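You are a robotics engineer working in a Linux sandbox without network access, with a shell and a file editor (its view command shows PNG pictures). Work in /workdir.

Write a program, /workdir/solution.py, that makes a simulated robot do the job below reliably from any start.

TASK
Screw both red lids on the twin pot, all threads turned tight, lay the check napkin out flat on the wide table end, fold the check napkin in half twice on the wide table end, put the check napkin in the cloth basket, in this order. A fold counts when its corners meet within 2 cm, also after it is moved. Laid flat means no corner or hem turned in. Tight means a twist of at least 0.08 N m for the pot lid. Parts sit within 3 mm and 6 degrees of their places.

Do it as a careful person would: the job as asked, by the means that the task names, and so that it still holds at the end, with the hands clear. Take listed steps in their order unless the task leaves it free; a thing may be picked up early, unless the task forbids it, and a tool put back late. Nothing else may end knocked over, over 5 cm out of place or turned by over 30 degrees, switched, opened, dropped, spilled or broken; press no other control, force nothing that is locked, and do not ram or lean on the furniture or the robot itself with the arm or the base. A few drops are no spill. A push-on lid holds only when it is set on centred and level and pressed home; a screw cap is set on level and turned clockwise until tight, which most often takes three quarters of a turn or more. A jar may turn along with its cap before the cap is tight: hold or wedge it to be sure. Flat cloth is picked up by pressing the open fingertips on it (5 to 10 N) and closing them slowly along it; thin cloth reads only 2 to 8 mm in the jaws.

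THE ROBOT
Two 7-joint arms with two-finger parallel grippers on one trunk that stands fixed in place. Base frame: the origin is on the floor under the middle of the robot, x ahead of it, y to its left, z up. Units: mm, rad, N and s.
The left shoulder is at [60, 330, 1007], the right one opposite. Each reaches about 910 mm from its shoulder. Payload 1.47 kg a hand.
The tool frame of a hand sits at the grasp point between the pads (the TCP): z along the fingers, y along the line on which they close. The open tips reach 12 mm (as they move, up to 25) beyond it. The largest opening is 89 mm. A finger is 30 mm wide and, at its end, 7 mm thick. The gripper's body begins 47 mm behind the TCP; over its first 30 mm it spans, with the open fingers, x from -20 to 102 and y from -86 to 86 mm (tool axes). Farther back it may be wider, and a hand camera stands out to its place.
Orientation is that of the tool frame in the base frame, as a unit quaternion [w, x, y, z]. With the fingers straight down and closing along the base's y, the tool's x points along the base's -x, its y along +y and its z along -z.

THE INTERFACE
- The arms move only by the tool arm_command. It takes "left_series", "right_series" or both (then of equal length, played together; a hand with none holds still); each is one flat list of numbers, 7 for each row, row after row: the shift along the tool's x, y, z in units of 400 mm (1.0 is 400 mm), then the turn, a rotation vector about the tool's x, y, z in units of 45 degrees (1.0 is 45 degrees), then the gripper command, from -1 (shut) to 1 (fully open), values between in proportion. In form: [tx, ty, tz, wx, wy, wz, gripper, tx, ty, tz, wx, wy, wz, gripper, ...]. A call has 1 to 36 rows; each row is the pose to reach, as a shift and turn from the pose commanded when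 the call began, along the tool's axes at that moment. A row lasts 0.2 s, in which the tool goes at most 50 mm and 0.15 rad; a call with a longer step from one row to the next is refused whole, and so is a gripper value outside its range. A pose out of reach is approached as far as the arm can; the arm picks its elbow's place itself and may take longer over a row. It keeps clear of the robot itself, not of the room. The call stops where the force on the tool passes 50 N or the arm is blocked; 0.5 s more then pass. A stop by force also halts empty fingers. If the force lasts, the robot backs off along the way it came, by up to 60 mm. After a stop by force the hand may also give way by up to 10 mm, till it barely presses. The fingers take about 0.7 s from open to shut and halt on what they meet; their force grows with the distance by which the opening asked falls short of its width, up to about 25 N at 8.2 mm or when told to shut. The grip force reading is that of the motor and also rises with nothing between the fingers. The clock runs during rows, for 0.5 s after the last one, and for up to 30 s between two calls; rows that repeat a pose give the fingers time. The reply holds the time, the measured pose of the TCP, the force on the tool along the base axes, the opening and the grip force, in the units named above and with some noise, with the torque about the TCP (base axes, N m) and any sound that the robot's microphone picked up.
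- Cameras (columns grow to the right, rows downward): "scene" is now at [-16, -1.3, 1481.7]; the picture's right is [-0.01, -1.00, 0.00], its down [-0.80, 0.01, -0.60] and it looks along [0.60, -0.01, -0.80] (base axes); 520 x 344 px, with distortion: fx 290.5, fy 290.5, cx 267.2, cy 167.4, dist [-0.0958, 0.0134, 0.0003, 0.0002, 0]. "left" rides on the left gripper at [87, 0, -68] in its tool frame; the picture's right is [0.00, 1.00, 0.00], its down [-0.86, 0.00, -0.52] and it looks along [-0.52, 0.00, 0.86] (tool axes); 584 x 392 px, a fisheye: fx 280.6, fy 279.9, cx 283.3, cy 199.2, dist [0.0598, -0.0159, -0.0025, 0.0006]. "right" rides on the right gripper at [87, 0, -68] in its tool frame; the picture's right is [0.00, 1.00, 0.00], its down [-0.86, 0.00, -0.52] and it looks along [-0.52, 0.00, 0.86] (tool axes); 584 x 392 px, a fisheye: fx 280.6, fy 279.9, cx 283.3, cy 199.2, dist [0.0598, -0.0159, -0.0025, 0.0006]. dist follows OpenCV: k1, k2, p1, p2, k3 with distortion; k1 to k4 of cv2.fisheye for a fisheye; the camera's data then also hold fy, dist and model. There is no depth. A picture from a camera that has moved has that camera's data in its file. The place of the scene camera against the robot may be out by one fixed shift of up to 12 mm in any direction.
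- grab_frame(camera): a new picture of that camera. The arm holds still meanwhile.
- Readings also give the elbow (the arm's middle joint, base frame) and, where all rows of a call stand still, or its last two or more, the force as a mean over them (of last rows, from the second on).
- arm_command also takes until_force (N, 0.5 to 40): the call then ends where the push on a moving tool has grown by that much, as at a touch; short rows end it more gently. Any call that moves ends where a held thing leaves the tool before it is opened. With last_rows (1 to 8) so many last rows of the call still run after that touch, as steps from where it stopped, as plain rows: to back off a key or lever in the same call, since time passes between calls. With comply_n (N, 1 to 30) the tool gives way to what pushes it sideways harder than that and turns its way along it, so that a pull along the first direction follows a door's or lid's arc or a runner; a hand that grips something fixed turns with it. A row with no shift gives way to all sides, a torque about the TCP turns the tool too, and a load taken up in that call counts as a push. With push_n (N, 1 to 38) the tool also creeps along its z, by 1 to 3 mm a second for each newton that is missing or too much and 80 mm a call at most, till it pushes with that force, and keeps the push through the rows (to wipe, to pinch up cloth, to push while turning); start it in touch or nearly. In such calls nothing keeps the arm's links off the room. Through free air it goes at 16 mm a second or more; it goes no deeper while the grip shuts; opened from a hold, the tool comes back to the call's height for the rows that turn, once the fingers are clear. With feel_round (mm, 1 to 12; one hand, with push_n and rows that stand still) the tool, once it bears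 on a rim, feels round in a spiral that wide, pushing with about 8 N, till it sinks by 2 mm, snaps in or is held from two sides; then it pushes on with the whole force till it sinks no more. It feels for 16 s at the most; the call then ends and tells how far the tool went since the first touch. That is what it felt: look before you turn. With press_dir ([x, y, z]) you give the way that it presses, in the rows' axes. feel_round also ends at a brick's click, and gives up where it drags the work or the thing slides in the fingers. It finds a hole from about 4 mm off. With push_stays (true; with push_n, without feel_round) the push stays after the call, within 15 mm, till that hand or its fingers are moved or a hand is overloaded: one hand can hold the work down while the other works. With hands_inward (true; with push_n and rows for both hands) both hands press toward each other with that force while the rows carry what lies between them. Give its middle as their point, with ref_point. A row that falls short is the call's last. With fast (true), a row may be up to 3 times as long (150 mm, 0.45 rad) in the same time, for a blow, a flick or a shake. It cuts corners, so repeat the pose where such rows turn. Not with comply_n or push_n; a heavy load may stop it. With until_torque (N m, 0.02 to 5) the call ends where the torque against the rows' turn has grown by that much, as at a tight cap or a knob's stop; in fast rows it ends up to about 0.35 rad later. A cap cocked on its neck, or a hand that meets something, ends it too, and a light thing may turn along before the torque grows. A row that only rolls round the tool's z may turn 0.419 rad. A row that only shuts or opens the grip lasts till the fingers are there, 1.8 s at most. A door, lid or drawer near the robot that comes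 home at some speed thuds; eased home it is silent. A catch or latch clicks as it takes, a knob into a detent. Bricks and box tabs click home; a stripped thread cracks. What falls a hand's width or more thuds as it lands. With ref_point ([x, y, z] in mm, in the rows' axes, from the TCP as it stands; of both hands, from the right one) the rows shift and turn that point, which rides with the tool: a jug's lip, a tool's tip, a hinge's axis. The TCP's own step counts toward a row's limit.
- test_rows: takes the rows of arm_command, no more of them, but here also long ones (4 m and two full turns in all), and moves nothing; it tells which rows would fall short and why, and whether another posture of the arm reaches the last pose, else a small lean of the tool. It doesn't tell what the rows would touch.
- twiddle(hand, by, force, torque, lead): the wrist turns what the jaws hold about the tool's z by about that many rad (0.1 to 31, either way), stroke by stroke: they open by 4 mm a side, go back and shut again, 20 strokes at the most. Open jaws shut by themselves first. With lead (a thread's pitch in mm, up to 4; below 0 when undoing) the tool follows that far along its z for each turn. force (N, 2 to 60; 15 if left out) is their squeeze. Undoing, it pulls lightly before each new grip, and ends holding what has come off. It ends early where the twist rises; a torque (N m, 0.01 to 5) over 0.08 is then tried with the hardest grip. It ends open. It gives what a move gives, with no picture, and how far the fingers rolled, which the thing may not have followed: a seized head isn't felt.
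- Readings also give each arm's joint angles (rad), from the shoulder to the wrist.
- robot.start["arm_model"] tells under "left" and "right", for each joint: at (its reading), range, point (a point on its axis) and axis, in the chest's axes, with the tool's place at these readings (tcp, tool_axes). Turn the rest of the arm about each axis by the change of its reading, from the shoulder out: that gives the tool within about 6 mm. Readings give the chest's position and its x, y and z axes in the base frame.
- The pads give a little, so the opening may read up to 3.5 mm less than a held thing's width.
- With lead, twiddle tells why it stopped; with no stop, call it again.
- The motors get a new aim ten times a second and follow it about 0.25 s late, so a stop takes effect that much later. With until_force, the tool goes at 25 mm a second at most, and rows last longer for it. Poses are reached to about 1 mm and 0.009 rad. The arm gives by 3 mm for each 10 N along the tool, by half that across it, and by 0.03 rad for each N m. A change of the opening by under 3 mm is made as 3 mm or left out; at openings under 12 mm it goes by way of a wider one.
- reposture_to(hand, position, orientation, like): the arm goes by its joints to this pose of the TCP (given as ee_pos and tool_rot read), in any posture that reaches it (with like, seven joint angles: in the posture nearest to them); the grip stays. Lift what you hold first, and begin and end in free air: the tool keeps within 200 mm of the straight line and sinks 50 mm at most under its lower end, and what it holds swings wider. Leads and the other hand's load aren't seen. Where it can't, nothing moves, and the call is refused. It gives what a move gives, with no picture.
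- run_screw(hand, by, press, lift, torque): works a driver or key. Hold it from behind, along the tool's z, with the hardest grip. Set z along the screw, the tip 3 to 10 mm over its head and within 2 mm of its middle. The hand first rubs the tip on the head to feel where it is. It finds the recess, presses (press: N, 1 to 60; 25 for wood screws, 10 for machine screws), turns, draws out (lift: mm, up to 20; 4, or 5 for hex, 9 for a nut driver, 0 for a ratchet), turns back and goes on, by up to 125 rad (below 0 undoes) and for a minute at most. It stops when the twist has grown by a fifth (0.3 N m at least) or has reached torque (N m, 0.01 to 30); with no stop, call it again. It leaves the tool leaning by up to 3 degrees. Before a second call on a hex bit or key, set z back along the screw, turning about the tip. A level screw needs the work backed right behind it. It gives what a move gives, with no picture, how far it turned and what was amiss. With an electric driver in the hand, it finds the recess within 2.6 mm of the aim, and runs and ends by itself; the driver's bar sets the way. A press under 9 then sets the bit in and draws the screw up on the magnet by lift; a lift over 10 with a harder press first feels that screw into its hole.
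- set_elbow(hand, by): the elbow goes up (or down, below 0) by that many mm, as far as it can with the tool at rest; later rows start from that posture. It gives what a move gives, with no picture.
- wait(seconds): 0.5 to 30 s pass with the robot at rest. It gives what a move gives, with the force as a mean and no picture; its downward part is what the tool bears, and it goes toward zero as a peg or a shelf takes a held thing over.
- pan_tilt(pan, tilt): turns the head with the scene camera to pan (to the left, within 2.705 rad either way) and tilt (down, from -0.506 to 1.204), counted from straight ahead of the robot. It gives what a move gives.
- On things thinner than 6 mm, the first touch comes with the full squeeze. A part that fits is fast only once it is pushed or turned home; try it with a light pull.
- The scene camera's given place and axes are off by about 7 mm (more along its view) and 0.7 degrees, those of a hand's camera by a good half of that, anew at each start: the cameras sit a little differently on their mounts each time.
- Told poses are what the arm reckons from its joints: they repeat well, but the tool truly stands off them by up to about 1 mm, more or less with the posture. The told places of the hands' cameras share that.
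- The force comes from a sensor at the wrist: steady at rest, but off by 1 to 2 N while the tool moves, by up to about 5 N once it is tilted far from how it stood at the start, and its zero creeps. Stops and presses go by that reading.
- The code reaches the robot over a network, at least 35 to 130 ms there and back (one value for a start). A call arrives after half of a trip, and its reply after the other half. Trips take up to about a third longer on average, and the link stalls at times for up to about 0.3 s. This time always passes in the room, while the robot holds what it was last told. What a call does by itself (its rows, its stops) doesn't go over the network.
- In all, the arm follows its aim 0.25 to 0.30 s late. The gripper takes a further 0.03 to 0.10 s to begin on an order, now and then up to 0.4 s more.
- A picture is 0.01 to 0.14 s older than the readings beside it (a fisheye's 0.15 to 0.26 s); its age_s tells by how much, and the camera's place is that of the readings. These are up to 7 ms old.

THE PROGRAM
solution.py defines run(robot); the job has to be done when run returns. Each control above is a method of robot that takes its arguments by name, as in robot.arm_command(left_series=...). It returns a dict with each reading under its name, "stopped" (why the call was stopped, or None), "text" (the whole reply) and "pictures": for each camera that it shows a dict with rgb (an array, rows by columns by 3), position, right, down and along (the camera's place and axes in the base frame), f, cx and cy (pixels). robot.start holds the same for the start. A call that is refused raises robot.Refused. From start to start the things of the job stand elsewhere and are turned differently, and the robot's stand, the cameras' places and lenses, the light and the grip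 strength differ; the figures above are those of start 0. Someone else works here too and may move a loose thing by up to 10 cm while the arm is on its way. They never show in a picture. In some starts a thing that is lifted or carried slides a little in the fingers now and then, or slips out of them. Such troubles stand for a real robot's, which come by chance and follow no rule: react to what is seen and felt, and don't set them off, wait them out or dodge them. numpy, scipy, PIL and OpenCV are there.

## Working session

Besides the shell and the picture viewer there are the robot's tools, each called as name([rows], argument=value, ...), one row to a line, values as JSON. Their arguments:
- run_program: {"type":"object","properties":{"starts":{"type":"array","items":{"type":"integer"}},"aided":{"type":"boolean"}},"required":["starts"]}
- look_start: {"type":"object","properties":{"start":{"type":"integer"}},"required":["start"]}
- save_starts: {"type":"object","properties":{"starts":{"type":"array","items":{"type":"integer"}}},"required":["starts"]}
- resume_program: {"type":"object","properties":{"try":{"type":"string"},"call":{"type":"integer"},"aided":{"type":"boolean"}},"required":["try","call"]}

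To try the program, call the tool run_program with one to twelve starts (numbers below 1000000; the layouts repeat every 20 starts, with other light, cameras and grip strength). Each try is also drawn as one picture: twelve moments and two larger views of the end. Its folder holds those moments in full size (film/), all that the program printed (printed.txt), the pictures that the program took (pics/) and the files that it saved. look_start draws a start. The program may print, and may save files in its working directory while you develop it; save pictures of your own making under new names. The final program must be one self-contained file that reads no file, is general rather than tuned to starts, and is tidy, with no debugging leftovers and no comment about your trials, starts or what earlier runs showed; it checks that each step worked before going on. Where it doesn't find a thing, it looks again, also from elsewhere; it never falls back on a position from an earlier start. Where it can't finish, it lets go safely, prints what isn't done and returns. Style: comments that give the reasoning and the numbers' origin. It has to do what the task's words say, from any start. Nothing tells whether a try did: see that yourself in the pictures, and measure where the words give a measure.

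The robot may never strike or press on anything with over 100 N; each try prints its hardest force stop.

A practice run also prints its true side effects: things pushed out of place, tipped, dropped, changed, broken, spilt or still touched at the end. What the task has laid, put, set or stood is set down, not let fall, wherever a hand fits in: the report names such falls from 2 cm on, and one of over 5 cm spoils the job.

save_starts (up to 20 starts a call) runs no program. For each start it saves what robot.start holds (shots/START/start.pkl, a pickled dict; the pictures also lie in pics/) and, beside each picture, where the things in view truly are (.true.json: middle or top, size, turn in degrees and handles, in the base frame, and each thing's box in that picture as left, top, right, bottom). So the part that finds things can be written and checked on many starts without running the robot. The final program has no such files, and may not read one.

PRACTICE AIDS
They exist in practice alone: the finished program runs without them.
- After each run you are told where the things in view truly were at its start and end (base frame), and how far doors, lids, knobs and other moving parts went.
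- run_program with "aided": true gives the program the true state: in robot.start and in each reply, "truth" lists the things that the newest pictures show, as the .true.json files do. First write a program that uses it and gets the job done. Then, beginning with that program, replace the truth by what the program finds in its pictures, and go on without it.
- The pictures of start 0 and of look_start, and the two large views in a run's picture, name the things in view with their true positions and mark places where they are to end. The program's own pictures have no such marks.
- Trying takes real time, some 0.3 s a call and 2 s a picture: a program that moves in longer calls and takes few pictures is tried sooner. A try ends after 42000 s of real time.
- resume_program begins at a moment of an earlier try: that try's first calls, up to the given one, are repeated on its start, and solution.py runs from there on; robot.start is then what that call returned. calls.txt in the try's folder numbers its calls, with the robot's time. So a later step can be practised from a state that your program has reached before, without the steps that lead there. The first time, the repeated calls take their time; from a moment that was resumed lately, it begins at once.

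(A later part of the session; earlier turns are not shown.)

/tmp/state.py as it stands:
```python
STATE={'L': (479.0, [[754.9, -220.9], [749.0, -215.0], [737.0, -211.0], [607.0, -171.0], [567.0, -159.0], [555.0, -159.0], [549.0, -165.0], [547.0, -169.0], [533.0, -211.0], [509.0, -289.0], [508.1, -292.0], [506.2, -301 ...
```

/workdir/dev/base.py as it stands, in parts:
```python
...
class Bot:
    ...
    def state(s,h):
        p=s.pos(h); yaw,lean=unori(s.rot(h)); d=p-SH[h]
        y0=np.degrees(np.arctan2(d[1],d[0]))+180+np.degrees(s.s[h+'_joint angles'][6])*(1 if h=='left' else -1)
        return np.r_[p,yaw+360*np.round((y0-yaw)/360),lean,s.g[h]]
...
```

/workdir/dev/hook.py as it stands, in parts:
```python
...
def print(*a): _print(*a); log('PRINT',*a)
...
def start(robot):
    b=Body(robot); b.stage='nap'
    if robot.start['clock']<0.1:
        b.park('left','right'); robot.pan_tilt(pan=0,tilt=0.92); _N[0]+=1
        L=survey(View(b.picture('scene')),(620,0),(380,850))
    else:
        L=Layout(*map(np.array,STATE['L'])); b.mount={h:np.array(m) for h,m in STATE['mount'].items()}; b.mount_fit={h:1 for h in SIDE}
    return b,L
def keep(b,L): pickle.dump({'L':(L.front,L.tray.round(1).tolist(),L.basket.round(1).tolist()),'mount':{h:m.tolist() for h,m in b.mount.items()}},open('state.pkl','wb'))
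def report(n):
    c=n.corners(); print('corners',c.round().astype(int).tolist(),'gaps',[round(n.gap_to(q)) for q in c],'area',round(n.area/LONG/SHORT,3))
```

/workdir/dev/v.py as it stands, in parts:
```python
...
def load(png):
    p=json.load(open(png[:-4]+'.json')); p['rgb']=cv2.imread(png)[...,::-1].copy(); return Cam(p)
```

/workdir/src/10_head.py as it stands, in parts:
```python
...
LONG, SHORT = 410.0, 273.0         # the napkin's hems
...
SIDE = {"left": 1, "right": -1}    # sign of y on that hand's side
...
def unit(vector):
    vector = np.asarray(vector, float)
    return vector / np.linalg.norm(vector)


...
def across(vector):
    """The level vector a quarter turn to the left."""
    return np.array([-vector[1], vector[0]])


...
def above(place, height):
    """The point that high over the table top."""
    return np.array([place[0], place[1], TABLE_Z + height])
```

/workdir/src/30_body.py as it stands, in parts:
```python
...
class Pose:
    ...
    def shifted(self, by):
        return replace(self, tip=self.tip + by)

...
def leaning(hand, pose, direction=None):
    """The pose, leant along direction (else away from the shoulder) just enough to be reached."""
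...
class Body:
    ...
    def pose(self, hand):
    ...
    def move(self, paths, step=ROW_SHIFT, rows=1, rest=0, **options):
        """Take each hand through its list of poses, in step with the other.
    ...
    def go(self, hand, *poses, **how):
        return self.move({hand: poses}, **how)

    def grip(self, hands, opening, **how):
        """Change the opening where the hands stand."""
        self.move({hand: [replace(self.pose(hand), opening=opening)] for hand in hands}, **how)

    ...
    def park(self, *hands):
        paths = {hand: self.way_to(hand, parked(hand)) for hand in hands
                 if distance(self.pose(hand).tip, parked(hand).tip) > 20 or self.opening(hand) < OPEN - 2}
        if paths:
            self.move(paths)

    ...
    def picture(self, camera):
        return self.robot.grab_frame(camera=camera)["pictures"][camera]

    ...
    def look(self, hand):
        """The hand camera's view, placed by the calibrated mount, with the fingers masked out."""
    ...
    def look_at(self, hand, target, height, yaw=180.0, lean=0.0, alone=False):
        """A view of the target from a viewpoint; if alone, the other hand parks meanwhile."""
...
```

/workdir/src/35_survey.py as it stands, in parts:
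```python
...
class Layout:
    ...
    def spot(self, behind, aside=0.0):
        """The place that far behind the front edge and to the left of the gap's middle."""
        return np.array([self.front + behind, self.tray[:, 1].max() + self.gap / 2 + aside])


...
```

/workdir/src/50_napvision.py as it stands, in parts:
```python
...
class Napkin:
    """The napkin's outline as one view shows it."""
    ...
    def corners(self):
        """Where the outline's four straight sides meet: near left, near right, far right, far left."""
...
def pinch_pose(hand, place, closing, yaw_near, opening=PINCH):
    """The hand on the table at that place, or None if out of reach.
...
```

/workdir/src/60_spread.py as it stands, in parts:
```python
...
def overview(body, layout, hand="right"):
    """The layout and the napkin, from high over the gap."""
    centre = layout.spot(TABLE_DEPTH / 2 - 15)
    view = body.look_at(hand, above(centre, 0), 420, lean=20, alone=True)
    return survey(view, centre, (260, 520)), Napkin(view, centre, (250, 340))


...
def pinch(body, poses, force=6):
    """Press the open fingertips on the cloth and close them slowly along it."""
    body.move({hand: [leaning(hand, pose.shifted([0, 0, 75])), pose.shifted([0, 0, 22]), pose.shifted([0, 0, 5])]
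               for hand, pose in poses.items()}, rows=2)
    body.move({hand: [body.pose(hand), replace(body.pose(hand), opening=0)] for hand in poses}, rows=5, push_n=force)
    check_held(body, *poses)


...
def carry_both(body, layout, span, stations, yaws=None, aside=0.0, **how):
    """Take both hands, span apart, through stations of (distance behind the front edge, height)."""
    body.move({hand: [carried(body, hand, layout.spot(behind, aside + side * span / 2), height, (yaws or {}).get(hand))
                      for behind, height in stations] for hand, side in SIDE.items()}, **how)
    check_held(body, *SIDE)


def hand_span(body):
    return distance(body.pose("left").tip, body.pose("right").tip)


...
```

```bash
cd /workdir && cat dev/hook.py dev/rb.sh dev/build.sh dev/n2.py dev/lg.sh dev/sv.py dev/t.py; cat src/40_lidvision.py
```

```text
# ======== DEV HOOK (not part of the final program)
import pickle, time as _time
np.set_printoptions(suppress=True, linewidth=220, precision=1)
_LOG=[]; _N=[0]; _T0=_time.time()
def log(*a):
    if not _LOG: _LOG.append(open('log.txt','w'))
    _print(*a,file=_LOG[0],flush=True)
_print=print
def print(*a): _print(*a); log('PRINT',*a)
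def truth(b,name): return [t for t in b.readings.get('truth') or [] if t['name']==name]
def tline(b):
    if not b.readings.get('truth'): return ''
    if getattr(b,'stage','lids')=='lids':
        return ' | '+' '.join(f"{t['name'][-3:]}{[int(v) for v in t['centre']]}{t['yaw']:.0f}/{t['tilt']}" for t in b.readings['truth'] if 'pot' in t['name'])
    t=truth(b,'check napkin')
    return f" | {np.array(t[0]['own_corners']).astype(int).tolist()} top{t[0]['top_z']:.0f} o{t[0]['lies_open']}".replace(', ',',') if t else ''
_send=Body.send
def send(b,series,options):
    r=_send(b,series,options); _N[0]+=1; s=f"#{_N[0]} t={b.readings['clock']:.1f} "
    for h in series:
        p=b.pose(h); g=series[h][-1]
        s+=f"{h[0].upper()}{np.round(p.tip-[0,0,720]).astype(int).tolist()} y{p.yaw:.0f} l{np.round(p.lean).astype(int).tolist()} e{distance(p.tip,g.tip):.1f} op{b.opening(h)} F{b.force(h).tolist()} tz{b.twist(h)} j3={b.readings[h+'_joint angles'][2]:.1f} ".replace(', ',',')
    snd=[l for l in b.readings['text'].split('\n') if 'sound' in l or 'heard' in l or 'short' in l]
    log(s,options or '',('ASKED' if 'as was asked' in r else r[:200]) if r else '',snd or '',tline(b).strip()); return r
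Body.send=send
_pic=Body.picture
def picture(b,camera):
    r=b.robot.grab_frame(camera=camera); _N[0]+=1
    if 'truth' in r: b.readings['truth']=r['truth']
    p=r['pictures'][camera]
    pickle.dump({'pic':p,'readings':{k:v for k,v in b.readings.items() if k not in('pictures','arm_model')},'mount':b.mount,'camera':camera},open(f'v{_N[0]:03d}_{camera}.pkl','wb'))
    log(f'#{_N[0]} pic',camera); return p
Body.picture=picture
_init=Body.__init__
def init(b,robot):
    _init(b,robot)
    if not hasattr(robot,'_w'):
        robot._w=1; f=robot.set_elbow
        def g(**k):
            _N[0]+=1; r=f(**k); log(f'#{_N[0]} elbow',k['hand'],b.readings[k['hand']+'_elbow'],r[k['hand']+'_elbow'],r[k['hand']+'_joint angles']); return r
        robot.set_elbow=g
    for h in SIDE:
        if b.readings[h+'_finger_force']>8: b.asked[h]=0 if b.opening(h)<20 else 45
Body.__init__=init

def start(robot):
    b=Body(robot); b.stage='nap'
    if robot.start['clock']<0.1:
        b.park('left','right'); robot.pan_tilt(pan=0,tilt=0.92); _N[0]+=1
        L=survey(View(b.picture('scene')),(620,0),(380,850))
    else:
        L=Layout(*map(np.array,STATE['L'])); b.mount={h:np.array(m) for h,m in STATE['mount'].items()}; b.mount_fit={h:1 for h in SIDE}
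    return b,L
def keep(b,L): pickle.dump({'L':(L.front,L.tray.round(1).tolist(),L.basket.round(1).tolist()),'mount':{h:m.tolist() for h,m in b.mount.items()}},open('state.pkl','wb'))
def report(n):
    c=n.corners(); print('corners',c.round().astype(int).tolist(),'gaps',[round(n.gap_to(q)) for q in c],'area',round(n.area/LONG/SHORT,3))
#!/bin/bash
# rb.sh RUNDIR dev/x.py : build for a resume of that run
cd /workdir; python3 -c "
import pickle,numpy as np; s=pickle.load(open('$1/state.pkl','rb')); print('STATE='+repr({'L':(s['L'][0],np.round(s['L'][1],1).tolist(),np.round(s['L'][2],1).tolist()),'mount':{h:np.array(m).tolist() for h,m in s['mount'].items()}}))" > /tmp/state.py; shift; dev/build.sh dev/hook.py /tmp/state.py "$@"
#!/bin/bash
cd /workdir; cat src/*.py "$@" > solution.py; python3 -m py_compile solution.py && rm -rf __pycache__
def run(robot):
    b,L=start(robot)
    n=Napkin(b.look('right'),L.spot(165),(250,340)); keep(b,L); b.raise_elbow('right')
    ends=n.near_hem(); print(ends)
    take_hem(b,L,n,ends,320); lay_back(b,L)
    L,n=overview(b,L); report(n)
#!/bin/bash
# lg.sh RUN [from-line]: compact log
tail -n +${2:-1} /workdir/runs/$1/log.txt | sed 's/ tz[-0-9.]*//g; s/ F\[[^]]*\]//g; s/ j3=[-0-9.]*//g; s/ l\[0,0\]//g; s/ e[0-2]\.[0-9]//g; s/  */ /g' | cut -c1-260
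import sys
exec(open('/workdir/dev/t.py').read())
# sv.py cols scale files: plan views of the napkin with true corners
ims=[]
for f in sys.argv[3:]:
    v=view_of(f); t=tr(v,'check napkin'); sc=float(sys.argv[2])
    if v.d['camera']=='scene': im=cv2.resize(v.rgb[:260,100:440,::-1],None,fx=1.6*sc,fy=1.6*sc)
    else:
        c=np.array(t[0]['own_corners']) if t else []; p=Plan(v,t[0]['centre'] if t else v.place,(210,270),722); im=show(p,cloth_mask(p),c,sc)
    im=np.ascontiguousarray(im); cv2.putText(im,f[5:],(3,12),0,0.4,(255,255,0)); ims.append(im)
grid(ims,int(sys.argv[1]))
import glob,json,pickle,time
for _f in sorted(glob.glob('/workdir/src/*.py')): exec(compile(open(_f).read(),_f,'exec'))
np.set_printoptions(suppress=True, linewidth=200, precision=2)
def pic(png):
    p=json.load(open(png[:-4]+'.json')); p['rgb']=cv2.imread(png)[...,::-1].copy(); return p
def hv(p,err,tcp=None):
    v=View(p); R=v.axes.T@MOUNT_AXES; t=mounted_view(p,err)
    tcp=v.place-R@MOUNT_PLACE if tcp is None else np.array(tcp)
    return View(p,tcp+R@t.place,t.axes@R.T)
def show(plan,mask=None,pts=(),scale=1):
    im=np.clip(plan.rgb,0,255).astype(np.uint8).copy(); im[~plan.seen]//=3
    if mask is not None:
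        cs,_=cv2.findContours(mask.astype(np.uint8),cv2.RETR_LIST,cv2.CHAIN_APPROX_NONE); cv2.drawContours(im,cs,-1,(0,255,255),1)
    for p in pts: cv2.circle(im,tuple(np.round(plan.index(p[:2])[::-1]).astype(int)),2,(0,0,255),-1)
    im=im[::-1,::-1,::-1]
    return cv2.resize(im,None,fx=scale,fy=scale,interpolation=cv2.INTER_AREA)
class FakeRobot:
    def __init__(s,r): s.start=r
_MC={}
def view_of(f,mount=None):
    d=pickle.load(open(f,'rb')); b=Body(FakeRobot({**d['readings'],'pictures':{}})); b.mount=dict(d['mount']) if mount is None else {h:mount for h in SIDE}
    b.mount_fit={h:1 for h in SIDE}; b.picture=lambda c:d['pic']; h=d['camera']
    if h!='scene' and not b.mount[h].any():
        k=f.rsplit('/',1)[0]+f'/pics/000_{h}.png'
        if k not in _MC: _MC[k]=mount_error(pic(k),88.8)[0]
        b.mount[h]=_MC[k]
    v=View(d['pic']) if h=='scene' else b.look(h); v.d=d; v.b=b; return v
def grid(ims,cols,out='/tmp/m.png'):
    H=max(i.shape[0] for i in ims); W=max(i.shape[1] for i in ims)
    M=np.zeros((H*((len(ims)+cols-1)//cols),W*cols,3),np.uint8)
    for k,i in enumerate(ims): M[k//cols*H:k//cols*H+i.shape[0],k%cols*W:k%cols*W+i.shape[1]]=i
    cv2.imwrite(out,M)
def tr(v,name): return [t for t in v.d['readings'].get('truth') or [] if t['name']==name]

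# ---------------------------------------------------------------- seeing the pot and the lids

def lid_red(rgb):
    """High on a lid's top; lower on the dark red table, the lid's ribbed side and all else."""
    return rgb[..., 0] - 0.7 * rgb[..., 1]


def ring_layers(plan, layer, radius, sectors=24):
    """For every cell as a centre, the layer's values at that radius in each direction."""
    layer = cv2.GaussianBlur(layer.astype(np.float32), (0, 0), 0.8 / plan.cell)
    return np.array([cv2.warpAffine(layer, np.float32([[1, 0, -step[1]], [0, 1, -step[0]]]), layer.shape[::-1])
                     for step in heading(np.arange(sectors) * 360 / sectors) * radius / plan.cell])


def peaks(plan, score, least, apart):
    """Places of the score's maxima that reach least, best first."""
    score, found = score.copy(), []
    while score.max() >= least:
        found.append(plan.xy[np.unravel_index(score.argmax(), score.shape)])
        score[np.linalg.norm(plan.xy - found[-1], axis=-1) < apart] = -np.inf
    return found


def fit_circle(view, centre, z, radius, response):
    """Centre and radius of a level circle near the given one.

    response turns the colours along each spoke (0.2 mm apart) into a peak on the circle."""
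    spokes = heading(np.arange(0, 360, 4))
    centre = np.array(centre[:2], float)
    for window in (3.0, 1.6):
        radii = radius + np.arange(-25, 26) * 0.2
        places = centre + radii[:, None] * spokes[:, None]
        rgb, seen = view.sample(np.dstack([places, np.full(places.shape[:2], z)]))
        strength = np.where(np.abs(radii - radius) <= window, response(rgb), -np.inf)
        good = seen.all(1) & (strength.max(1) > 0.25 * np.median(strength.max(1)))
        if good.mean() < 0.4:
            raise Setback("a round outline is hidden")
        hits = places[np.arange(len(spokes)), strength.argmax(1)][good]
        fit = least_squares(lambda c: np.linalg.norm(hits - c[:2], axis=1) - c[2], [*centre, radius],
                            loss="cauchy", f_scale=0.25).x
        centre, radius = fit[:2], fit[2]
    return centre, radius


def find_lids(view, centre, half, z):
    """Middles of the lids whose tops lie about on the level z."""
    plan = Plan(view, centre, half, z)
    red = lid_red(plan.rgb)
    # A lid is an evenly red disc whose colour falls off in nearly every direction.
    inner = ring_layers(plan, red, LID_RADIUS - 4)
    outer = ring_layers(plan, np.where(plan.seen, red, 0), LID_RADIUS + 4)
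    score = np.percentile(inner - outer, 20, axis=0)
    score[(np.percentile(inner, 15, axis=0) < 50) | (plan.redness < 0.35)] = 0
    lids = []
    for guess in peaks(plan, score, 14, 1.8 * LID_RADIUS):
        middle, radius = fit_circle(view, guess, z, LID_RADIUS,
                                    lambda rgb: -ndimage.gaussian_filter1d(lid_red(rgb), 3, axis=1, order=1))
        # A top off the level z looks too large or small; scaling it back finds its true level.
        level = view.place[2] + (z - view.place[2]) * (LID_RADIUS - 0.2) / radius
        lids.append(np.array([*middle, level]))
    return lids


def find_necks(view, centre, half):
    """Middles of the pots' open necks."""
    plan = Plan(view, centre, half, RIM_Z)
    # The rim is a thin lavender ring, lighter than the wall on either side, round a filling.
    blue = plan.rgb[..., 2]
    lavender = (plan.blueness > 0.15) & (np.abs(plan.redness) < 0.3)
    ridge = blue - cv2.GaussianBlur(blue, (0, 0), 2.5)
    score = np.clip(ring_layers(plan, ridge, RIM_RADIUS, 36), -10, 10).mean(0)
    score[(ring_layers(plan, lavender, RIM_RADIUS - 0.5).mean(0) < 0.6) | (plan.redness > 0.55)
          | (ring_layers(plan, lavender, 8, 8).mean(0) > 0.6)] = 0
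    return [fit_circle(view, guess, RIM_Z, RIM_RADIUS,
                       lambda rgb: -ndimage.gaussian_filter1d(rgb[..., 2], 4, axis=1, order=2))[0]
            for guess in peaks(plan, score, 3, 2 * RIM_RADIUS)]
```

```bash
cd /workdir && ls runs/016_start9 runs/016_start9/pics runs/016_start9/film; dev/lg.sh 016_start9; cat runs/016_start9/calls.txt | tail -15; cat runs/016_start9/printed.txt
```

```text
runs/016_start9:
calls.txt
film
film.png
log.txt
pics
printed.txt
solution.py
state.pkl
v001_right.pkl
v010_right.pkl

runs/016_start9/film:
00_86s.png
01_86s.png
02_91s.png
03_91s.png
04_100s.png
05_100s.png
06_109s.png
07_109s.png
08_116s.png
09_116s.png
10_117s.png
11_117s.png

runs/016_start9/pics:
049_right.json
049_right.png
050_right.json
050_right.png
063_right.json
063_right.png
#1 pic right
PRINT {'left': array([530., 306.]), 'right': array([591., -93.])}
#2 t=91.4 L[551,286,4] y269 op31.6 R[609,-67,5] y109 op31.6 | [[526,304,724],[590,-92,728],[773,-81,745],[735,282,731]] top746 o0.74
#3 t=99.6 L[553,286,1] y269 e3.3 op2.0 R[610,-66,1] y109 l[1,0] e3.9 op2.0 {'push_n': 6} | [[541,305,720],[604,-89,722],[807,-61,740],[727,288,731]] top753 o0.7
#4 t=103.0 L[799,271,283] y260 l[20,0] e5.6 op2.0 R[800,-77,284] y100 l[30,0] e4.0 op2.0 | [[796,292,990],[804,-97,991],[805,-108,777],[811,290,774]] top1017 o0.18
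#5 t=104.8 L[798,287,286] y260 l[20,0] e19.1 op2.0 R[799,-93,286] y100 l[27,0] e20.7 op2.0 {'until_force': 1.5} ASKED | [[801,306,993],[801,-112,992],[779,-97,779],[814,294,777]] top1019 o0.12
#6 t=109.0 L[534,285,24] y260 op2.0 R[534,-92,25] y100 op2.0 | [[529,304,733],[531,-111,731],[761,-115,721],[761,294,721]] top758 o0.86
#7 t=110.6 L[534,285,24] y260 op45.6 R[534,-92,26] y100 op45.6 | [[531,301,721],[526,-110,721],[761,-115,721],[761,294,721]] top747 o0.87
#8 t=111.8 L[534,285,84] y260 op45.6 R[533,-92,85] y100 op45.6 | [[531,301,721],[526,-110,721],[761,-115,721],[761,294,721]] top747 o0.87
#9 t=115.6 R[588,97,303] y180 l[20,0] op88.7 L[350,440,239] y180 op88.7 | [[531,301,721],[526,-110,721],[761,-115,721],[761,294,721]] top747 o0.87
#10 pic right
#11 elbow right [136.9, -122.1, 1205.0] [162.0, -164.0, 1232.1] [-1.962, -0.56, 2.52, 1.244, 0.11, 1.147, 0.644]
PRINT corners [[516, 303], [520, -110], [763, -114], [762, 296]] gaps [10, 6, 4, 2] area 0.897
31 78.2 s arm_command
32 82.5 s arm_command
33 86.2 s arm_command
34 86.3 s grab_frame
35 87.1 s grab_frame
36 91.4 s arm_command
37 99.6 s arm_command
38 103.0 s arm_command
39 104.8 s arm_command
40 109.0 s arm_command
41 110.6 s arm_command
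42 111.8 s arm_command
43 115.6 s arm_command
44 115.7 s grab_frame
45 116.9 s set_elbow
{'left': array([530., 306.]), 'right': array([591., -93.])}
corners [[516, 303], [520, -110], [763, -114], [762, 296]] gaps [10, 6, 4, 2] area 0.897
```

```bash
cd /workdir
python3 - <<'E'
import pickle
d=pickle.load(open('runs/016_start9/v010_right.pkl','rb'))
for t in d['readings']['truth']:
    if 'napkin' in t['name'] or 'basket' in t['name']: print(t)
print(pickle.load(open('runs/016_start9/state.pkl','rb'))['L'])
E
cat > dev/n3.py <<'E'
def slide(body, places, by, force=4):
    ends={h:pinch_pose(h,p+by,(0.0,1.0) and np.array([0.0,1.0]),180) for h,p in places.items()}
    starts={h:pinch_pose(h,p,np.array([0.0,1.0]),180) for h,p in places.items()}
    for h in places:
        far=max(starts[h],ends[h],key=lambda p:np.hypot(*p.lean))
        starts[h]=replace(far,tip=np.array([*places[h],far.tip[2]]))
    body.move({hand: [leaning(hand, pose.shifted([0, 0, 75])), pose.shifted([0, 0, 22]), pose.shifted([0, 0, 4])] for hand, pose in starts.items()}, rows=2)
    body.move({h:[body.pose(h),body.pose(h).shifted([*by,0])] for h in places},rows=4,step=8,push_n=force)
    body.move({h:[leaning(h,body.pose(h).shifted([0,0,50]))] for h in places},step=25)
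def run(robot):
    b,L=start(robot); keep(b,L)
    n=Napkin(b.look('right'),L.spot(165),(250,340)); c=n.corners()
    slide(b,{'left':c[3]+[-24,-70],'right':c[2]+[-24,70]},np.array([50.0,0]))
    L,n=overview(b,L); report(n); keep(b,L)
    c=n.corners(); mids={"left":(c[0]+c[3])/2,"right":(c[1]+c[2])/2}; along=unit(mids['left']-mids['right'])
    pinch(b,{h:pinch_pose(h,m-SIDE[h]*along*22,across(along),180+70*SIDE[h]) for h,m in mids.items()})
    mid=n.middle; beh=mid[0]-L.front; aside=mid[1]-L.spot(0)[1]; span=hand_span(b)
    carry_both(b,L,span,[(beh,SHORT/2+15)],aside=aside,step=22,rest=3)
    b.picture('scene')
    carry_both(b,L,span,[(beh-25,SHORT/2-15),(beh-80,60)],aside=aside,step=15)
    b.move({h:[replace(b.pose(h),tip=b.pose(h).tip+[-45,0,-46],lean=(35,0))] for h in SIDE},step=15)
    b.grip(SIDE,14)
    b.move({h:[b.pose(h).shifted([-30,0,30]),b.pose(h).shifted([-30,0,70])] for h in SIDE},step=15)
    L,n=overview(b,L); report(n)
E
dev/rb.sh runs/016_start9 dev/n3.py
```

```text
{'name': 'check napkin', 'centre': [628.0, 93.0, 723.0], 'corners': [[524.0, 302.0, 746.0], [526.0, -110.0, 721.0], [761.0, -115.0, 721.0], [761.0, 294.0, 721.0]], 'top_z': 747.0, 'own_corners': [[531.0, 301.0, 721.0], [526.0, -110.0, 721.0], [761.0, -115.0, 721.0], [761.0, 294.0, 721.0]], 'lies_open': 0.87}
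{'name': 'cloth basket', 'top': [616.0, 481.0, 724.0], 'size': [252.0, 192.0], 'yaw': -97.0}
{'name': 'cloth basket', 'centre': [616.0, 481.0, 737.0], 'size': [260.0, 200.0, 35.0], 'yaw': -97.0, 'tilt': 0, 'foot_top_z': [720.0, 755.0]}
(array(479.), [[754.9, -220.9], [749.0, -215.0], [737.0, -211.0], [607.0, -171.0], [567.0, -159.0], [555.0, -159.0], [549.0, -165.0], [547.0, -169.0], [533.0, -211.0], [509.0, -289.0], [508.1, -292.0], [506.2, -301.6], [506.2, -303.5], [508.2, -309.3], [512.1, -313.2], [517.9, -315.2], [613.1, -344.3], [626.7, -348.2], [628.6, -348.2], [739.4, -270.5], [741.3, -268.5], [743.3, -264.6], [751.0, -241.3], [754.9, -227.7]], [[503.3, 384.7], [519.0, 369.0], [533.0, 367.0], [593.0, 359.0], [627.0, 355.0], [647.0, 353.0], [669.0, 351.0], [683.0, 351.0], [689.0, 353.0], [695.0, 359.0], [707.6, 373.3], [710.5, 395.2], [714.1, 424.5], [727.0, 530.9], [728.8, 547.4], [728.8, 567.5], [525.3, 567.5], [523.4, 563.9], [517.9, 523.5], [516.1, 508.9], [503.3, 397.0]])
```

resume_program(try="016_start9", call=45, aided=true)

```text
start 9: the program crashed; ended at 117 s after 0 calls; force stops 0; side effects: none; picture: runs/017_start9/film.png
truly, at the start (base frame, mm): twin pot middle [683.0, -279.0, 759.0], turned -107.0 degrees; pot lid middle [595.0, -206.0, 731.0], turned -107.0 degrees; pot lid middle [569.0, -292.0, 731.0], turned -107.0 degrees; check napkin middle [681.0, 71.0, 739.0], its own corners [[618.0, 124.0, 724.0], [660.0, -10.0, 731.0], [633.0, -40.0, 738.0], [725.0, 144.0, 721.0]], 30% lying open; wide table end top [665.0, 50.0, 720.0], turned 90.0 degrees; cloth basket top [616.0, 481.0, 724.0], turned -97.0 degrees; dish cloth middle [581.0, -551.0, 723.0], its own corners [[644.0, -607.0, 721.0], [645.0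, -600.0, 723.0], [642.0, -600.0, 724.0], [639.0, -605.0, 725.0]], 27% lying open; food container middle [760.0, -540.0, 746.0], turned 94.0 degrees
truly, at the end (base frame, mm): twin pot middle [683.0, -279.0, 759.0], turned -107.0 degrees; pot lid middle [595.0, -206.0, 731.0], turned -107.0 degrees; pot lid middle [569.0, -292.0, 731.0], turned -107.0 degrees; check napkin middle [628.0, 93.0, 723.0], its own corners [[531.0, 301.0, 721.0], [526.0, -110.0, 721.0], [761.0, -115.0, 721.0], [761.0, 294.0, 721.0]], 87% lying open; wide table end top [665.0, 50.0, 720.0], turned 90.0 degrees; cloth basket top [616.0, 481.0, 724.0], turned -97.0 degrees; cloth basket middle [616.0, 481.0, 737.0], turned -97.0 degrees
Traceback (most recent call last):
  File "solution.py", line 926, in <module>
    STATE={'L': (array(479.), [[754.9, -220.9], [749.0, -215.0], [737.0, -211.0], [607.0, -171.0], [567.0, -159.0], [555.0, -159.0], [549.0, -165.0], [547.0, -169.0], [533.0, -211.0], [509.0, -289.0], [508.1, -292.0], [506.2, -301.6], [506.2, -303.5], [508.2, -309.3], [512.1, -313.2], [517.9, -315.2], [613.1, -344.3], [626.7, -348.2], [628.6, -348.2], [739.4, -270.5], [741.3, -268.5], [743.3, -264.6], [751.0, -241.3], [754.9, -227.7]], [[503.3, 384.7], [519.0, 369.0], [533.0, 367.0], [593.0, 359.0], [627.0, 355.0], [647.0, 353.0], [669.0, 351.0], [683.0, 351.0], [689.0, 353.0], [695.0, 359.0], [707.6, 373.3], [710.5, 395.2], [714.1, 424.5], [727.0, 530.9], [728.8, 547.4], [728.8, 567.5], [525.3, 567.5], [523.4, 563.9], [517.9, 523.5], [516.1, 508.9], [503.3, 397.0]]), 'mount': {'left': [-4.199590134154961, -4.418185610934749, -1.7383016634060764, 0.00038233826457308585, -0.0008727402712473326, -0.005208695665285965], 'right': [-2.806408060907247, 1.6553143824571712, 0.48034393839084205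, -0.004341784650156926, -0.0006618010320472355, 0.0012345191437045202]}}
                 ^^^^^
NameError: name 'array' is not defined. Did you forget to import 'array'?
```

```bash
cd /workdir && sed -i "s/(s\['L'\]\[0\],/(float(s['L'][0]),/" dev/rb.sh && dev/rb.sh runs/016_start9 dev/n3.py
```

```text
(no output)
```

resume_program(try="016_start9", call=45, aided=true)

```text
start 9: the program ran to its end; ended at 152 s after 16 calls; force stops 0; side effects: none; picture: runs/018_start9/film.png
truly, at the start (base frame, mm): twin pot middle [683.0, -279.0, 759.0], turned -107.0 degrees; pot lid middle [595.0, -206.0, 731.0], turned -107.0 degrees; pot lid middle [569.0, -292.0, 731.0], turned -107.0 degrees; check napkin middle [681.0, 71.0, 739.0], its own corners [[618.0, 124.0, 724.0], [660.0, -10.0, 731.0], [633.0, -40.0, 738.0], [725.0, 144.0, 721.0]], 30% lying open; wide table end top [665.0, 50.0, 720.0], turned 90.0 degrees; cloth basket top [616.0, 481.0, 724.0], turned -97.0 degrees; dish cloth middle [581.0, -551.0, 723.0], its own corners [[644.0, -607.0, 721.0], [645.0, -600.0, 723.0], [642.0, -600.0, 724.0], [639.0, -605.0, 725.0]], 27% lying open; food container middle [760.0, -540.0, 746.0], turned 94.0 degrees
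truly, at the end (base frame, mm): twin pot middle [683.0, -279.0, 759.0], turned -107.0 degrees; pot lid middle [595.0, -206.0, 731.0], turned -107.0 degrees; pot lid middle [569.0, -292.0, 731.0], turned -107.0 degrees; check napkin middle [588.0, 93.0, 723.0], its own corners [[651.0, 300.0, 721.0], [648.0, -109.0, 721.0], [656.0, -114.0, 721.0], [654.0, 294.0, 721.0]], 50% lying open; wide table end top [665.0, 50.0, 720.0], turned 90.0 degrees; cloth basket top [616.0, 481.0, 724.0], turned -97.0 degrees; cloth basket middle [616.0, 481.0, 737.0], turned -97.0 degrees
corners [[538, 305], [535, -107], [809, -115], [812, 295]] gaps [8, 1, 5, 2] area 1.014
corners [[516, 302], [521, -116], [658, -113], [655, 303]] gaps [3, 5, 4, 5] area 0.517
```

```bash
cd /workdir && dev/lg.sh 018_start9
```

```text
#1 pic right
#2 t=120.8 L[737,224,5] y180 l[8,0] op31.6 R[739,-44,10] y180 l[22,0] op32.0 | [[531,301,721],[526,-110,721],[761,-115,721],[761,294,721]] top747 o0.87
#3 t=123.6 L[787,225,3] y180 l[8,0] op31.6 R[790,-44,6] y180 l[22,0] e4.2 op32.0 {'push_n': 4} | [[538,302,721],[533,-107,725],[806,-117,721],[810,295,721]] top728 o0.98
#4 t=124.6 L[787,225,50] y180 l[8,0] op31.6 R[790,-44,57] y180 l[22,0] op32.0 | [[538,302,721],[533,-107,725],[806,-117,721],[810,294,721]] top727 o0.98
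#5 t=128.4 R[589,95,303] y180 l[20,0] op88.4 L[349,441,238] y180 op88.7 | [[538,302,721],[533,-107,725],[806,-117,721],[810,294,721]] top727 o0.98
#6 pic right
PRINT corners [[538, 305], [535, -107], [809, -115], [812, 295]] gaps [8, 1, 5, 2] area 1.014
#7 t=133.1 L[674,278,4] y269 op31.6 R[671,-90,6] y90 op32.0 | [[538,302,721],[533,-107,725],[806,-117,721],[810,294,721]] top727 o0.98
#8 t=136.7 L[676,278,1] y269 e3.5 op2.0 R[673,-89,1] y90 e4.8 op2.0 {'push_n': 6} | [[556,306,722],[550,-109,725],[793,-120,721],[798,295,721]] top737 o0.9
#9 t=139.3 L[673,279,147] y269 l[-1,0] e4.8 op2.0 R[673,-89,148] y90 e4.0 op2.0 | [[680,301,743],[667,-109,743],[667,-111,744],[681,296,746]] top881 o0.1
#10 pic scene
#11 t=141.8 L[594,277,60] y269 op2.0 R[593,-90,60] y90 op2.0 | [[653,300,721],[648,-110,721],[657,-115,721],[657,295,721]] top793 o0.3
#12 t=143.5 L[549,278,14] y270 l[35,0] op2.0 R[549,-90,14] y90 l[35,0] op2.0 | [[651,300,721],[648,-109,721],[657,-114,721],[654,294,721]] top745 o0.47
#13 t=144.5 L[549,278,14] y270 l[35,0] op13.9 R[549,-89,14] y90 l[35,0] op13.9 | [[651,300,721],[648,-109,721],[656,-114,721],[654,294,721]] top747 o0.48
#14 t=146.3 L[518,277,84] y270 l[35,0] op13.9 R[519,-90,84] y90 l[35,0] op13.9 | [[651,300,721],[648,-109,721],[656,-114,721],[654,294,721]] top746 o0.5
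#15 t=151.6 R[590,98,302] y180 l[20,0] op88.7 L[350,439,241] y180 op88.7 | [[651,300,721],[648,-109,721],[656,-114,721],[654,294,721]] top746 o0.5
#16 pic right
PRINT corners [[516, 302], [521, -116], [658, -113], [655, 303]] gaps [3, 5, 4, 5] area 0.517
```

```bash
cd /workdir; ls runs/018_start9 runs/018_start9/film; tail -18 runs/018_start9/calls.txt; python3 dev/sv.py 2 1.3 runs/018_start9/v006_right.pkl runs/018_start9/v016_right.pkl
```

```text
runs/018_start9:
calls.txt
film
film.png
log.txt
pics
printed.txt
solution.py
state.pkl
v001_right.pkl
v006_right.pkl
v010_scene.pkl
v016_right.pkl

runs/018_start9/film:
00_116s.png
01_116s.png
02_124s.png
03_124s.png
04_133s.png
05_133s.png
06_139s.png
07_139s.png
08_152s.png
09_152s.png
10_152s.png
11_152s.png
44 115.7 s grab_frame
45 116.9 s set_elbow
46 117.0 s grab_frame
47 120.8 s arm_command
48 123.6 s arm_command
49 124.6 s arm_command
50 128.4 s arm_command
51 128.4 s grab_frame
52 133.1 s arm_command
53 136.7 s arm_command
54 139.3 s arm_command
55 139.4 s grab_frame
56 141.8 s arm_command
57 143.5 s arm_command
58 144.5 s arm_command
59 146.3 s arm_command
60 151.6 s arm_command
61 151.7 s grab_frame
```

View /tmp/m.png

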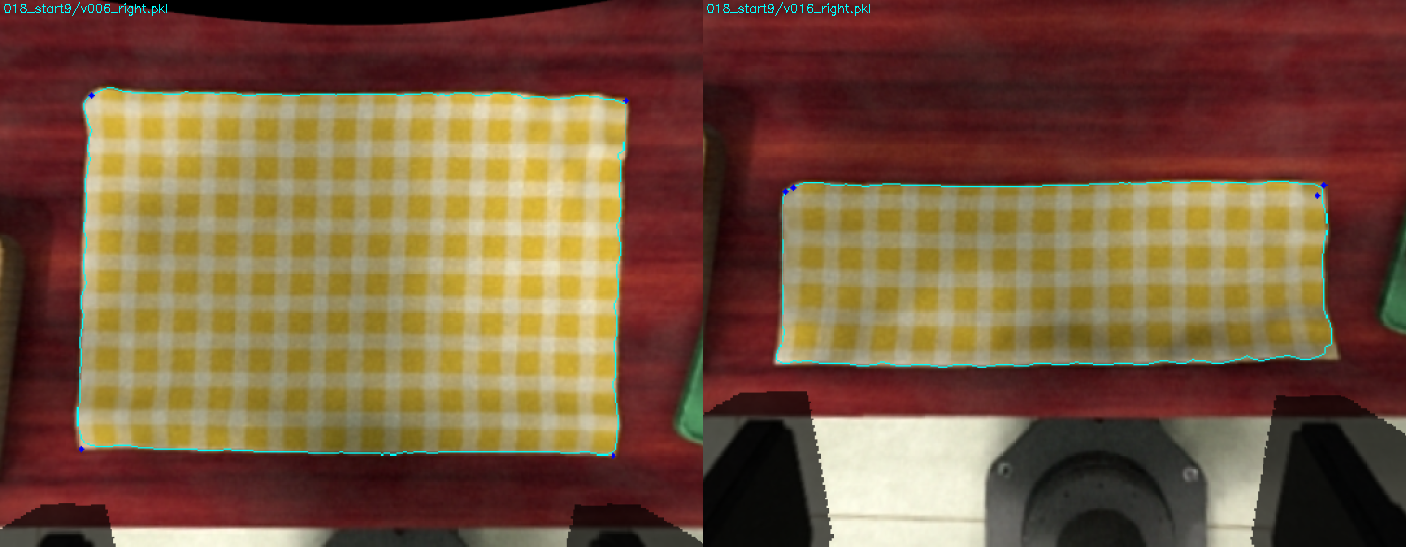

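View /workdir/runs/018_start9/film.png

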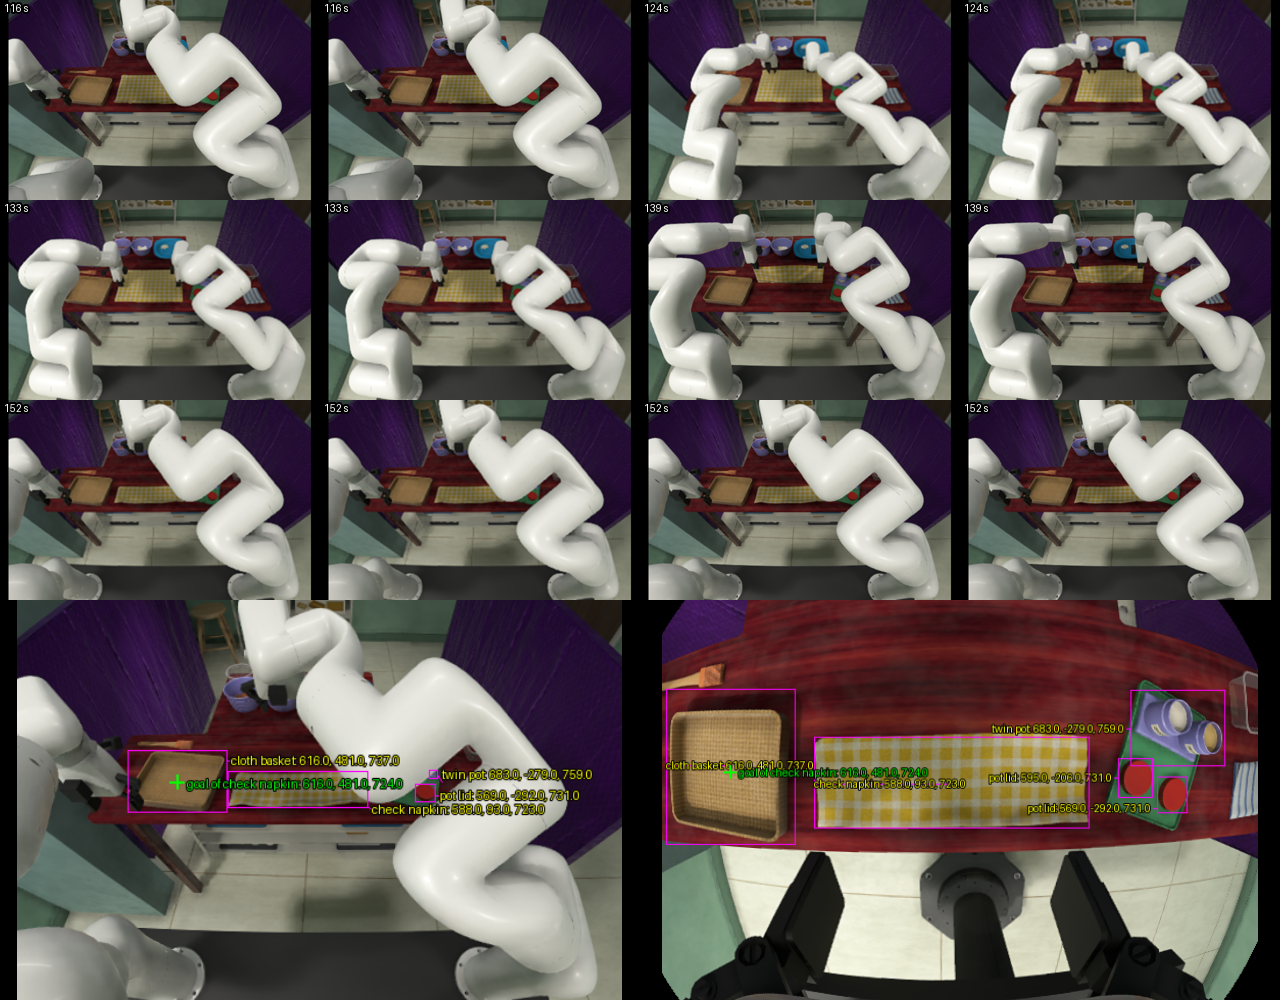

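```bash
cd /workdir && cat > dev/n4.py <<'E'
def run(robot):
    b,L=start(robot); keep(b,L)
    n=Napkin(b.look('right'),L.spot(165),(250,340)); c=n.corners()
    along=unit(c[0]+c[3]-c[1]-c[2]); mid=(c[2]+c[3])/2+across(along)*55
    b.park('right'); h='left'
    pinch(b,{h:pinch_pose(h,mid,along,180)})
    p=b.pose(h)
    b.go(h,replace(p,tip=above(mid,100)),step=22); b.picture('scene')
    b.go(h,replace(p,tip=above(mid,LONG/2+20)),step=22,rest=3); b.picture('scene')
    b.go(h,replace(p,tip=above(mid+30*along,LONG/2-20)),replace(p,tip=above(mid+130*along,70)),step=18)
    b.go(h,replace(p,tip=above(mid+185*along,20),lean=-30*along),step=15)
    b.grip([h],22)
    p=b.pose(h)
    b.go(h,p.shifted([*(25*along),30]),p.shifted([*(25*along),80]),step=15)
    L,n=overview(b,L); report(n)
    b.look_at('right',above(n.middle,10),150,lean=45)
E
dev/rb.sh runs/018_start9 dev/n4.py
```

```text
(no output)
```

resume_program(try="018_start9", call=61, aided=true)

```text
start 9: the program ran to its end; ended at 184 s after 16 calls; force stops 0; side effects: none; picture: runs/019_start9/film.png
truly, at the start (base frame, mm): twin pot middle [683.0, -279.0, 759.0], turned -107.0 degrees; pot lid middle [595.0, -206.0, 731.0], turned -107.0 degrees; pot lid middle [569.0, -292.0, 731.0], turned -107.0 degrees; check napkin middle [681.0, 71.0, 739.0], its own corners [[618.0, 124.0, 724.0], [660.0, -10.0, 731.0], [633.0, -40.0, 738.0], [725.0, 144.0, 721.0]], 30% lying open; wide table end top [665.0, 50.0, 720.0], turned 90.0 degrees; cloth basket top [616.0, 481.0, 724.0], turned -97.0 degrees; dish cloth middle [581.0, -551.0, 723.0], its own corners [[644.0, -607.0, 721.0], [645.0, -600.0, 723.0], [642.0, -600.0, 724.0], [639.0, -605.0, 725.0]], 27% lying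 open; food container middle [760.0, -540.0, 746.0], turned 94.0 degrees
truly, at the end (base frame, mm): twin pot middle [683.0, -279.0, 759.0], turned -107.0 degrees; pot lid middle [595.0, -206.0, 731.0], turned -107.0 degrees; pot lid middle [569.0, -292.0, 731.0], turned -107.0 degrees; check napkin middle [574.0, 172.0, 733.0], its own corners [[573.0, 183.0, 721.0], [501.0, 47.0, 721.0], [667.0, 130.0, 721.0], [639.0, 140.0, 721.0]], 28% lying open; wide table end top [665.0, 50.0, 720.0], turned 90.0 degrees; cloth basket top [616.0, 481.0, 724.0], turned -97.0 degrees; cloth basket middle [616.0, 481.0, 737.0], turned -97.0 degrees
corners [[520, 227], [435, 41], [659, 107], [665, 386]] gaps [2, 18, 4, 87] area 0.335
```

```bash
cd /workdir && dev/lg.sh 019_start9; ls runs/019_start9/pics
```

```text
#1 pic right
#2 t=157.4 R[352,-440,239] y180 op88.7 | [[651,300,721],[648,-109,721],[656,-114,721],[654,294,721]] top746 o0.5
#3 t=161.0 L[601,93,5] y181 op31.6 | [[651,300,721],[648,-109,721],[656,-114,721],[654,294,721]] top746 o0.5
#4 t=164.6 L[602,92,1] y180 e3.8 op2.0 {'push_n': 6} | [[651,293,721],[650,-105,721],[664,-98,721],[657,280,721]] top745 o0.48
#5 t=166.2 L[600,95,96] y180 e4.7 op2.0 | [[644,293,721],[648,-104,721],[698,-33,721],[666,240,721]] top831 o0.42
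#6 pic scene
#7 t=168.6 L[601,94,225] y180 op2.0 | [[571,180,721],[571,36,721],[663,91,759],[638,112,754]] top959 o0.12
#8 pic scene
#9 t=171.7 L[600,224,70] y180 op2.0 | [[572,179,720],[560,32,721],[649,103,721],[635,135,721]] top803 o0.24
#10 t=173.4 L[599,279,21] y180 l[0,-30] op2.0 | [[574,183,721],[501,47,721],[666,130,721],[639,140,722]] top772 o0.28
#11 t=174.4 L[599,279,21] y180 l[0,-30] op22.1 | [[573,183,721],[501,47,721],[667,130,721],[639,140,721]] top771 o0.28
#12 t=176.4 L[599,304,100] y180 l[0,-30] op22.1 | [[573,183,721],[501,47,721],[667,130,721],[639,140,721]] top771 o0.28
#13 t=181.3 R[590,96,302] y180 l[20,0] op88.7 L[350,439,241] y180 op88.7 | [[573,183,721],[501,47,721],[667,130,721],[639,140,721]] top771 o0.28
#14 pic right
PRINT corners [[520, 227], [435, 41], [659, 107], [665, 386]] gaps [2, 18, 4, 87] area 0.335
#15 t=184.2 R[504,172,33] y180 l[45,0] op88.7 | [[573,183,721],[501,47,721],[667,130,721],[639,140,721]] top771 o0.28
#16 pic right
087_right.json
087_right.png
088_right.json
088_right.png
094_scene.json
094_scene.png
096_scene.json
096_scene.png
103_right.json
103_right.png
105_right.json
105_right.png
```

```bash
cd /workdir; cat > dev/n4.py <<'E'
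def run(robot):
    b,L=start(robot); keep(b,L)
    n=Napkin(b.look('right'),L.spot(165),(250,340)); c=n.corners()
    along=unit(c[0]+c[3]-c[1]-c[2]); mid=(c[2]+c[3])/2+across(along)*(SHORT/2-11)
    b.park('right'); h='left'
    pinch(b,{h:pinch_pose(h,mid,along,180)},force=9)
    p=b.pose(h)
    b.go(h,replace(p,tip=above(mid,100)),step=22); b.picture('scene')
    b.go(h,replace(p,tip=above(mid,LONG/2+20)),step=22,rest=3); b.picture('scene')
    b.go(h,replace(p,tip=above(mid+30*along,LONG/2-20)),replace(p,tip=above(mid+130*along,70)),step=18)
    b.go(h,replace(p,tip=above(mid+185*along,20),lean=-30*along),step=15)
    b.grip([h],22)
    p=b.pose(h)
    b.go(h,p.shifted([*(25*along),30]),p.shifted([*(25*along),80]),step=15)
    L,n=overview(b,L); report(n)
E
dev/rb.sh runs/018_start9 dev/n4.py
```

```text
(no output)
```

resume_program(try="018_start9", call=61, aided=true)

```text
start 9: the program ran to its end; ended at 180 s after 14 calls; force stops 0; side effects: none; picture: runs/020_start9/film.png
truly, at the start (base frame, mm): twin pot middle [683.0, -279.0, 759.0], turned -107.0 degrees; pot lid middle [595.0, -206.0, 731.0], turned -107.0 degrees; pot lid middle [569.0, -292.0, 731.0], turned -107.0 degrees; check napkin middle [681.0, 71.0, 739.0], its own corners [[618.0, 124.0, 724.0], [660.0, -10.0, 731.0], [633.0, -40.0, 738.0], [725.0, 144.0, 721.0]], 30% lying open; wide table end top [665.0, 50.0, 720.0], turned 90.0 degrees; cloth basket top [616.0, 481.0, 724.0], turned -97.0 degrees; dish cloth middle [581.0, -551.0, 723.0], its own corners [[644.0, -607.0, 721.0], [645.0, -600.0, 723.0], [642.0, -600.0, 724.0], [639.0, -605.0, 725.0]], 27% lying open; food container middle [760.0, -540.0, 746.0], turned 94.0 degrees
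truly, at the end (base frame, mm): twin pot middle [683.0, -279.0, 759.0], turned -107.0 degrees; pot lid middle [595.0, -206.0, 731.0], turned -107.0 degrees; pot lid middle [569.0, -292.0, 731.0], turned -107.0 degrees; check napkin middle [542.0, 199.0, 732.0], its own corners [[565.0, 125.0, 721.0], [507.0, 75.0, 721.0], [550.0, 95.0, 721.0], [596.0, 140.0, 730.0]], 24% lying open; wide table end top [665.0, 50.0, 720.0], turned 90.0 degrees; cloth basket top [616.0, 481.0, 724.0], turned -97.0 degrees; cloth basket middle [616.0, 481.0, 737.0], turned -97.0 degrees
corners [[484, 283], [428, 78], [546, 101], [694, 312]] gaps [14, 18, 2, 63] area 0.29
```

```bash
cd /workdir && dev/lg.sh 020_start9; ls runs/020_start9/pics; cat dev/mont.py
```

```text
#1 pic right
#2 t=157.0 R[352,-439,238] y180 op88.7 | [[651,300,721],[648,-109,721],[656,-114,721],[654,294,721]] top746 o0.5
#3 t=160.4 L[530,92,5] y180 op32.3 | [[651,300,721],[648,-109,721],[656,-113,721],[654,294,721]] top746 o0.51
#4 t=163.4 L[533,92,1] y180 e4.6 op2.0 {'push_n': 9} | [[635,294,721],[636,-105,721],[641,-108,721],[636,288,721]] top740 o0.47
#5 t=165.0 L[529,95,94] y180 e6.5 op2.0 | [[618,257,721],[624,-60,721],[627,-62,721],[619,251,721]] top826 o0.36
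#6 pic scene
#7 t=167.5 L[531,92,226] y180 op2.0 | [[571,120,721],[523,70,721],[556,102,731],[594,115,737]] top957 o0.11
#8 pic scene
#9 t=170.7 L[530,224,69] y180 l[1,0] op2.0 | [[568,126,721],[516,72,721],[553,90,721],[596,140,730]] top801 o0.2
#10 t=172.4 L[529,278,21] y180 l[0,-30] op2.0 | [[565,125,721],[507,76,721],[550,95,721],[596,140,730]] top770 o0.24
#11 t=173.4 L[529,278,21] y180 l[0,-30] op22.1 | [[565,125,721],[507,75,721],[550,95,721],[596,140,730]] top768 o0.24
#12 t=175.4 L[529,302,101] y180 l[0,-30] op22.1 | [[565,125,721],[507,75,721],[550,95,721],[596,140,730]] top768 o0.24
#13 t=180.2 R[589,96,302] y180 l[20,0] op88.7 L[349,439,240] y180 op88.7 | [[565,125,721],[507,75,721],[550,95,721],[596,140,730]] top768 o0.24
#14 pic right
PRINT corners [[484, 283], [428, 78], [546, 101], [694, 312]] gaps [14, 18, 2, 63] area 0.29
088_right.json
088_right.png
089_right.json
089_right.png
095_scene.json
095_scene.png
097_scene.json
097_scene.png
104_right.json
104_right.png
#!/usr/bin/env python3
"""mont.py out cols scale file[:x0,y0,x1,y1] ..."""
import sys
from PIL import Image, ImageDraw
out,cols,sc=sys.argv[1],int(sys.argv[2]),float(sys.argv[3])
ims=[]
for a in sys.argv[4:]:
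    f,*c=a.split(':'); im=Image.open(f).convert('RGB')
    if c: im=im.crop(tuple(map(int,c[0].split(','))))
    im=im.resize((int(im.width*sc),int(im.height*sc)),Image.LANCZOS)
    ImageDraw.Draw(im).text((3,3),f.split('/')[-1],fill=(0,255,255))
    ims.append(im)
w=max(i.width for i in ims);h=max(i.height for i in ims)
M=Image.new('RGB',(w*cols,h*((len(ims)+cols-1)//cols)))
for k,i in enumerate(ims): M.paste(i,((k%cols)*w,(k//cols)*h))
M.save(out)
```

```bash
cd /workdir && python3 dev/mont.py /tmp/m.png 3 3.2 runs/019_start9/pics/094_scene.png:170,50,320,170 runs/019_start9/pics/096_scene.png:170,50,320,170 runs/020_start9/pics/095_scene.png:170,50,320,170 runs/020_start9/pics/097_scene.png:170,50,320,170 runs/020_start9/pics/104_right.png:170,120,320,240 runs/019_start9/pics/103_right.png:170,120,320,240
```

```text
(no output)
```

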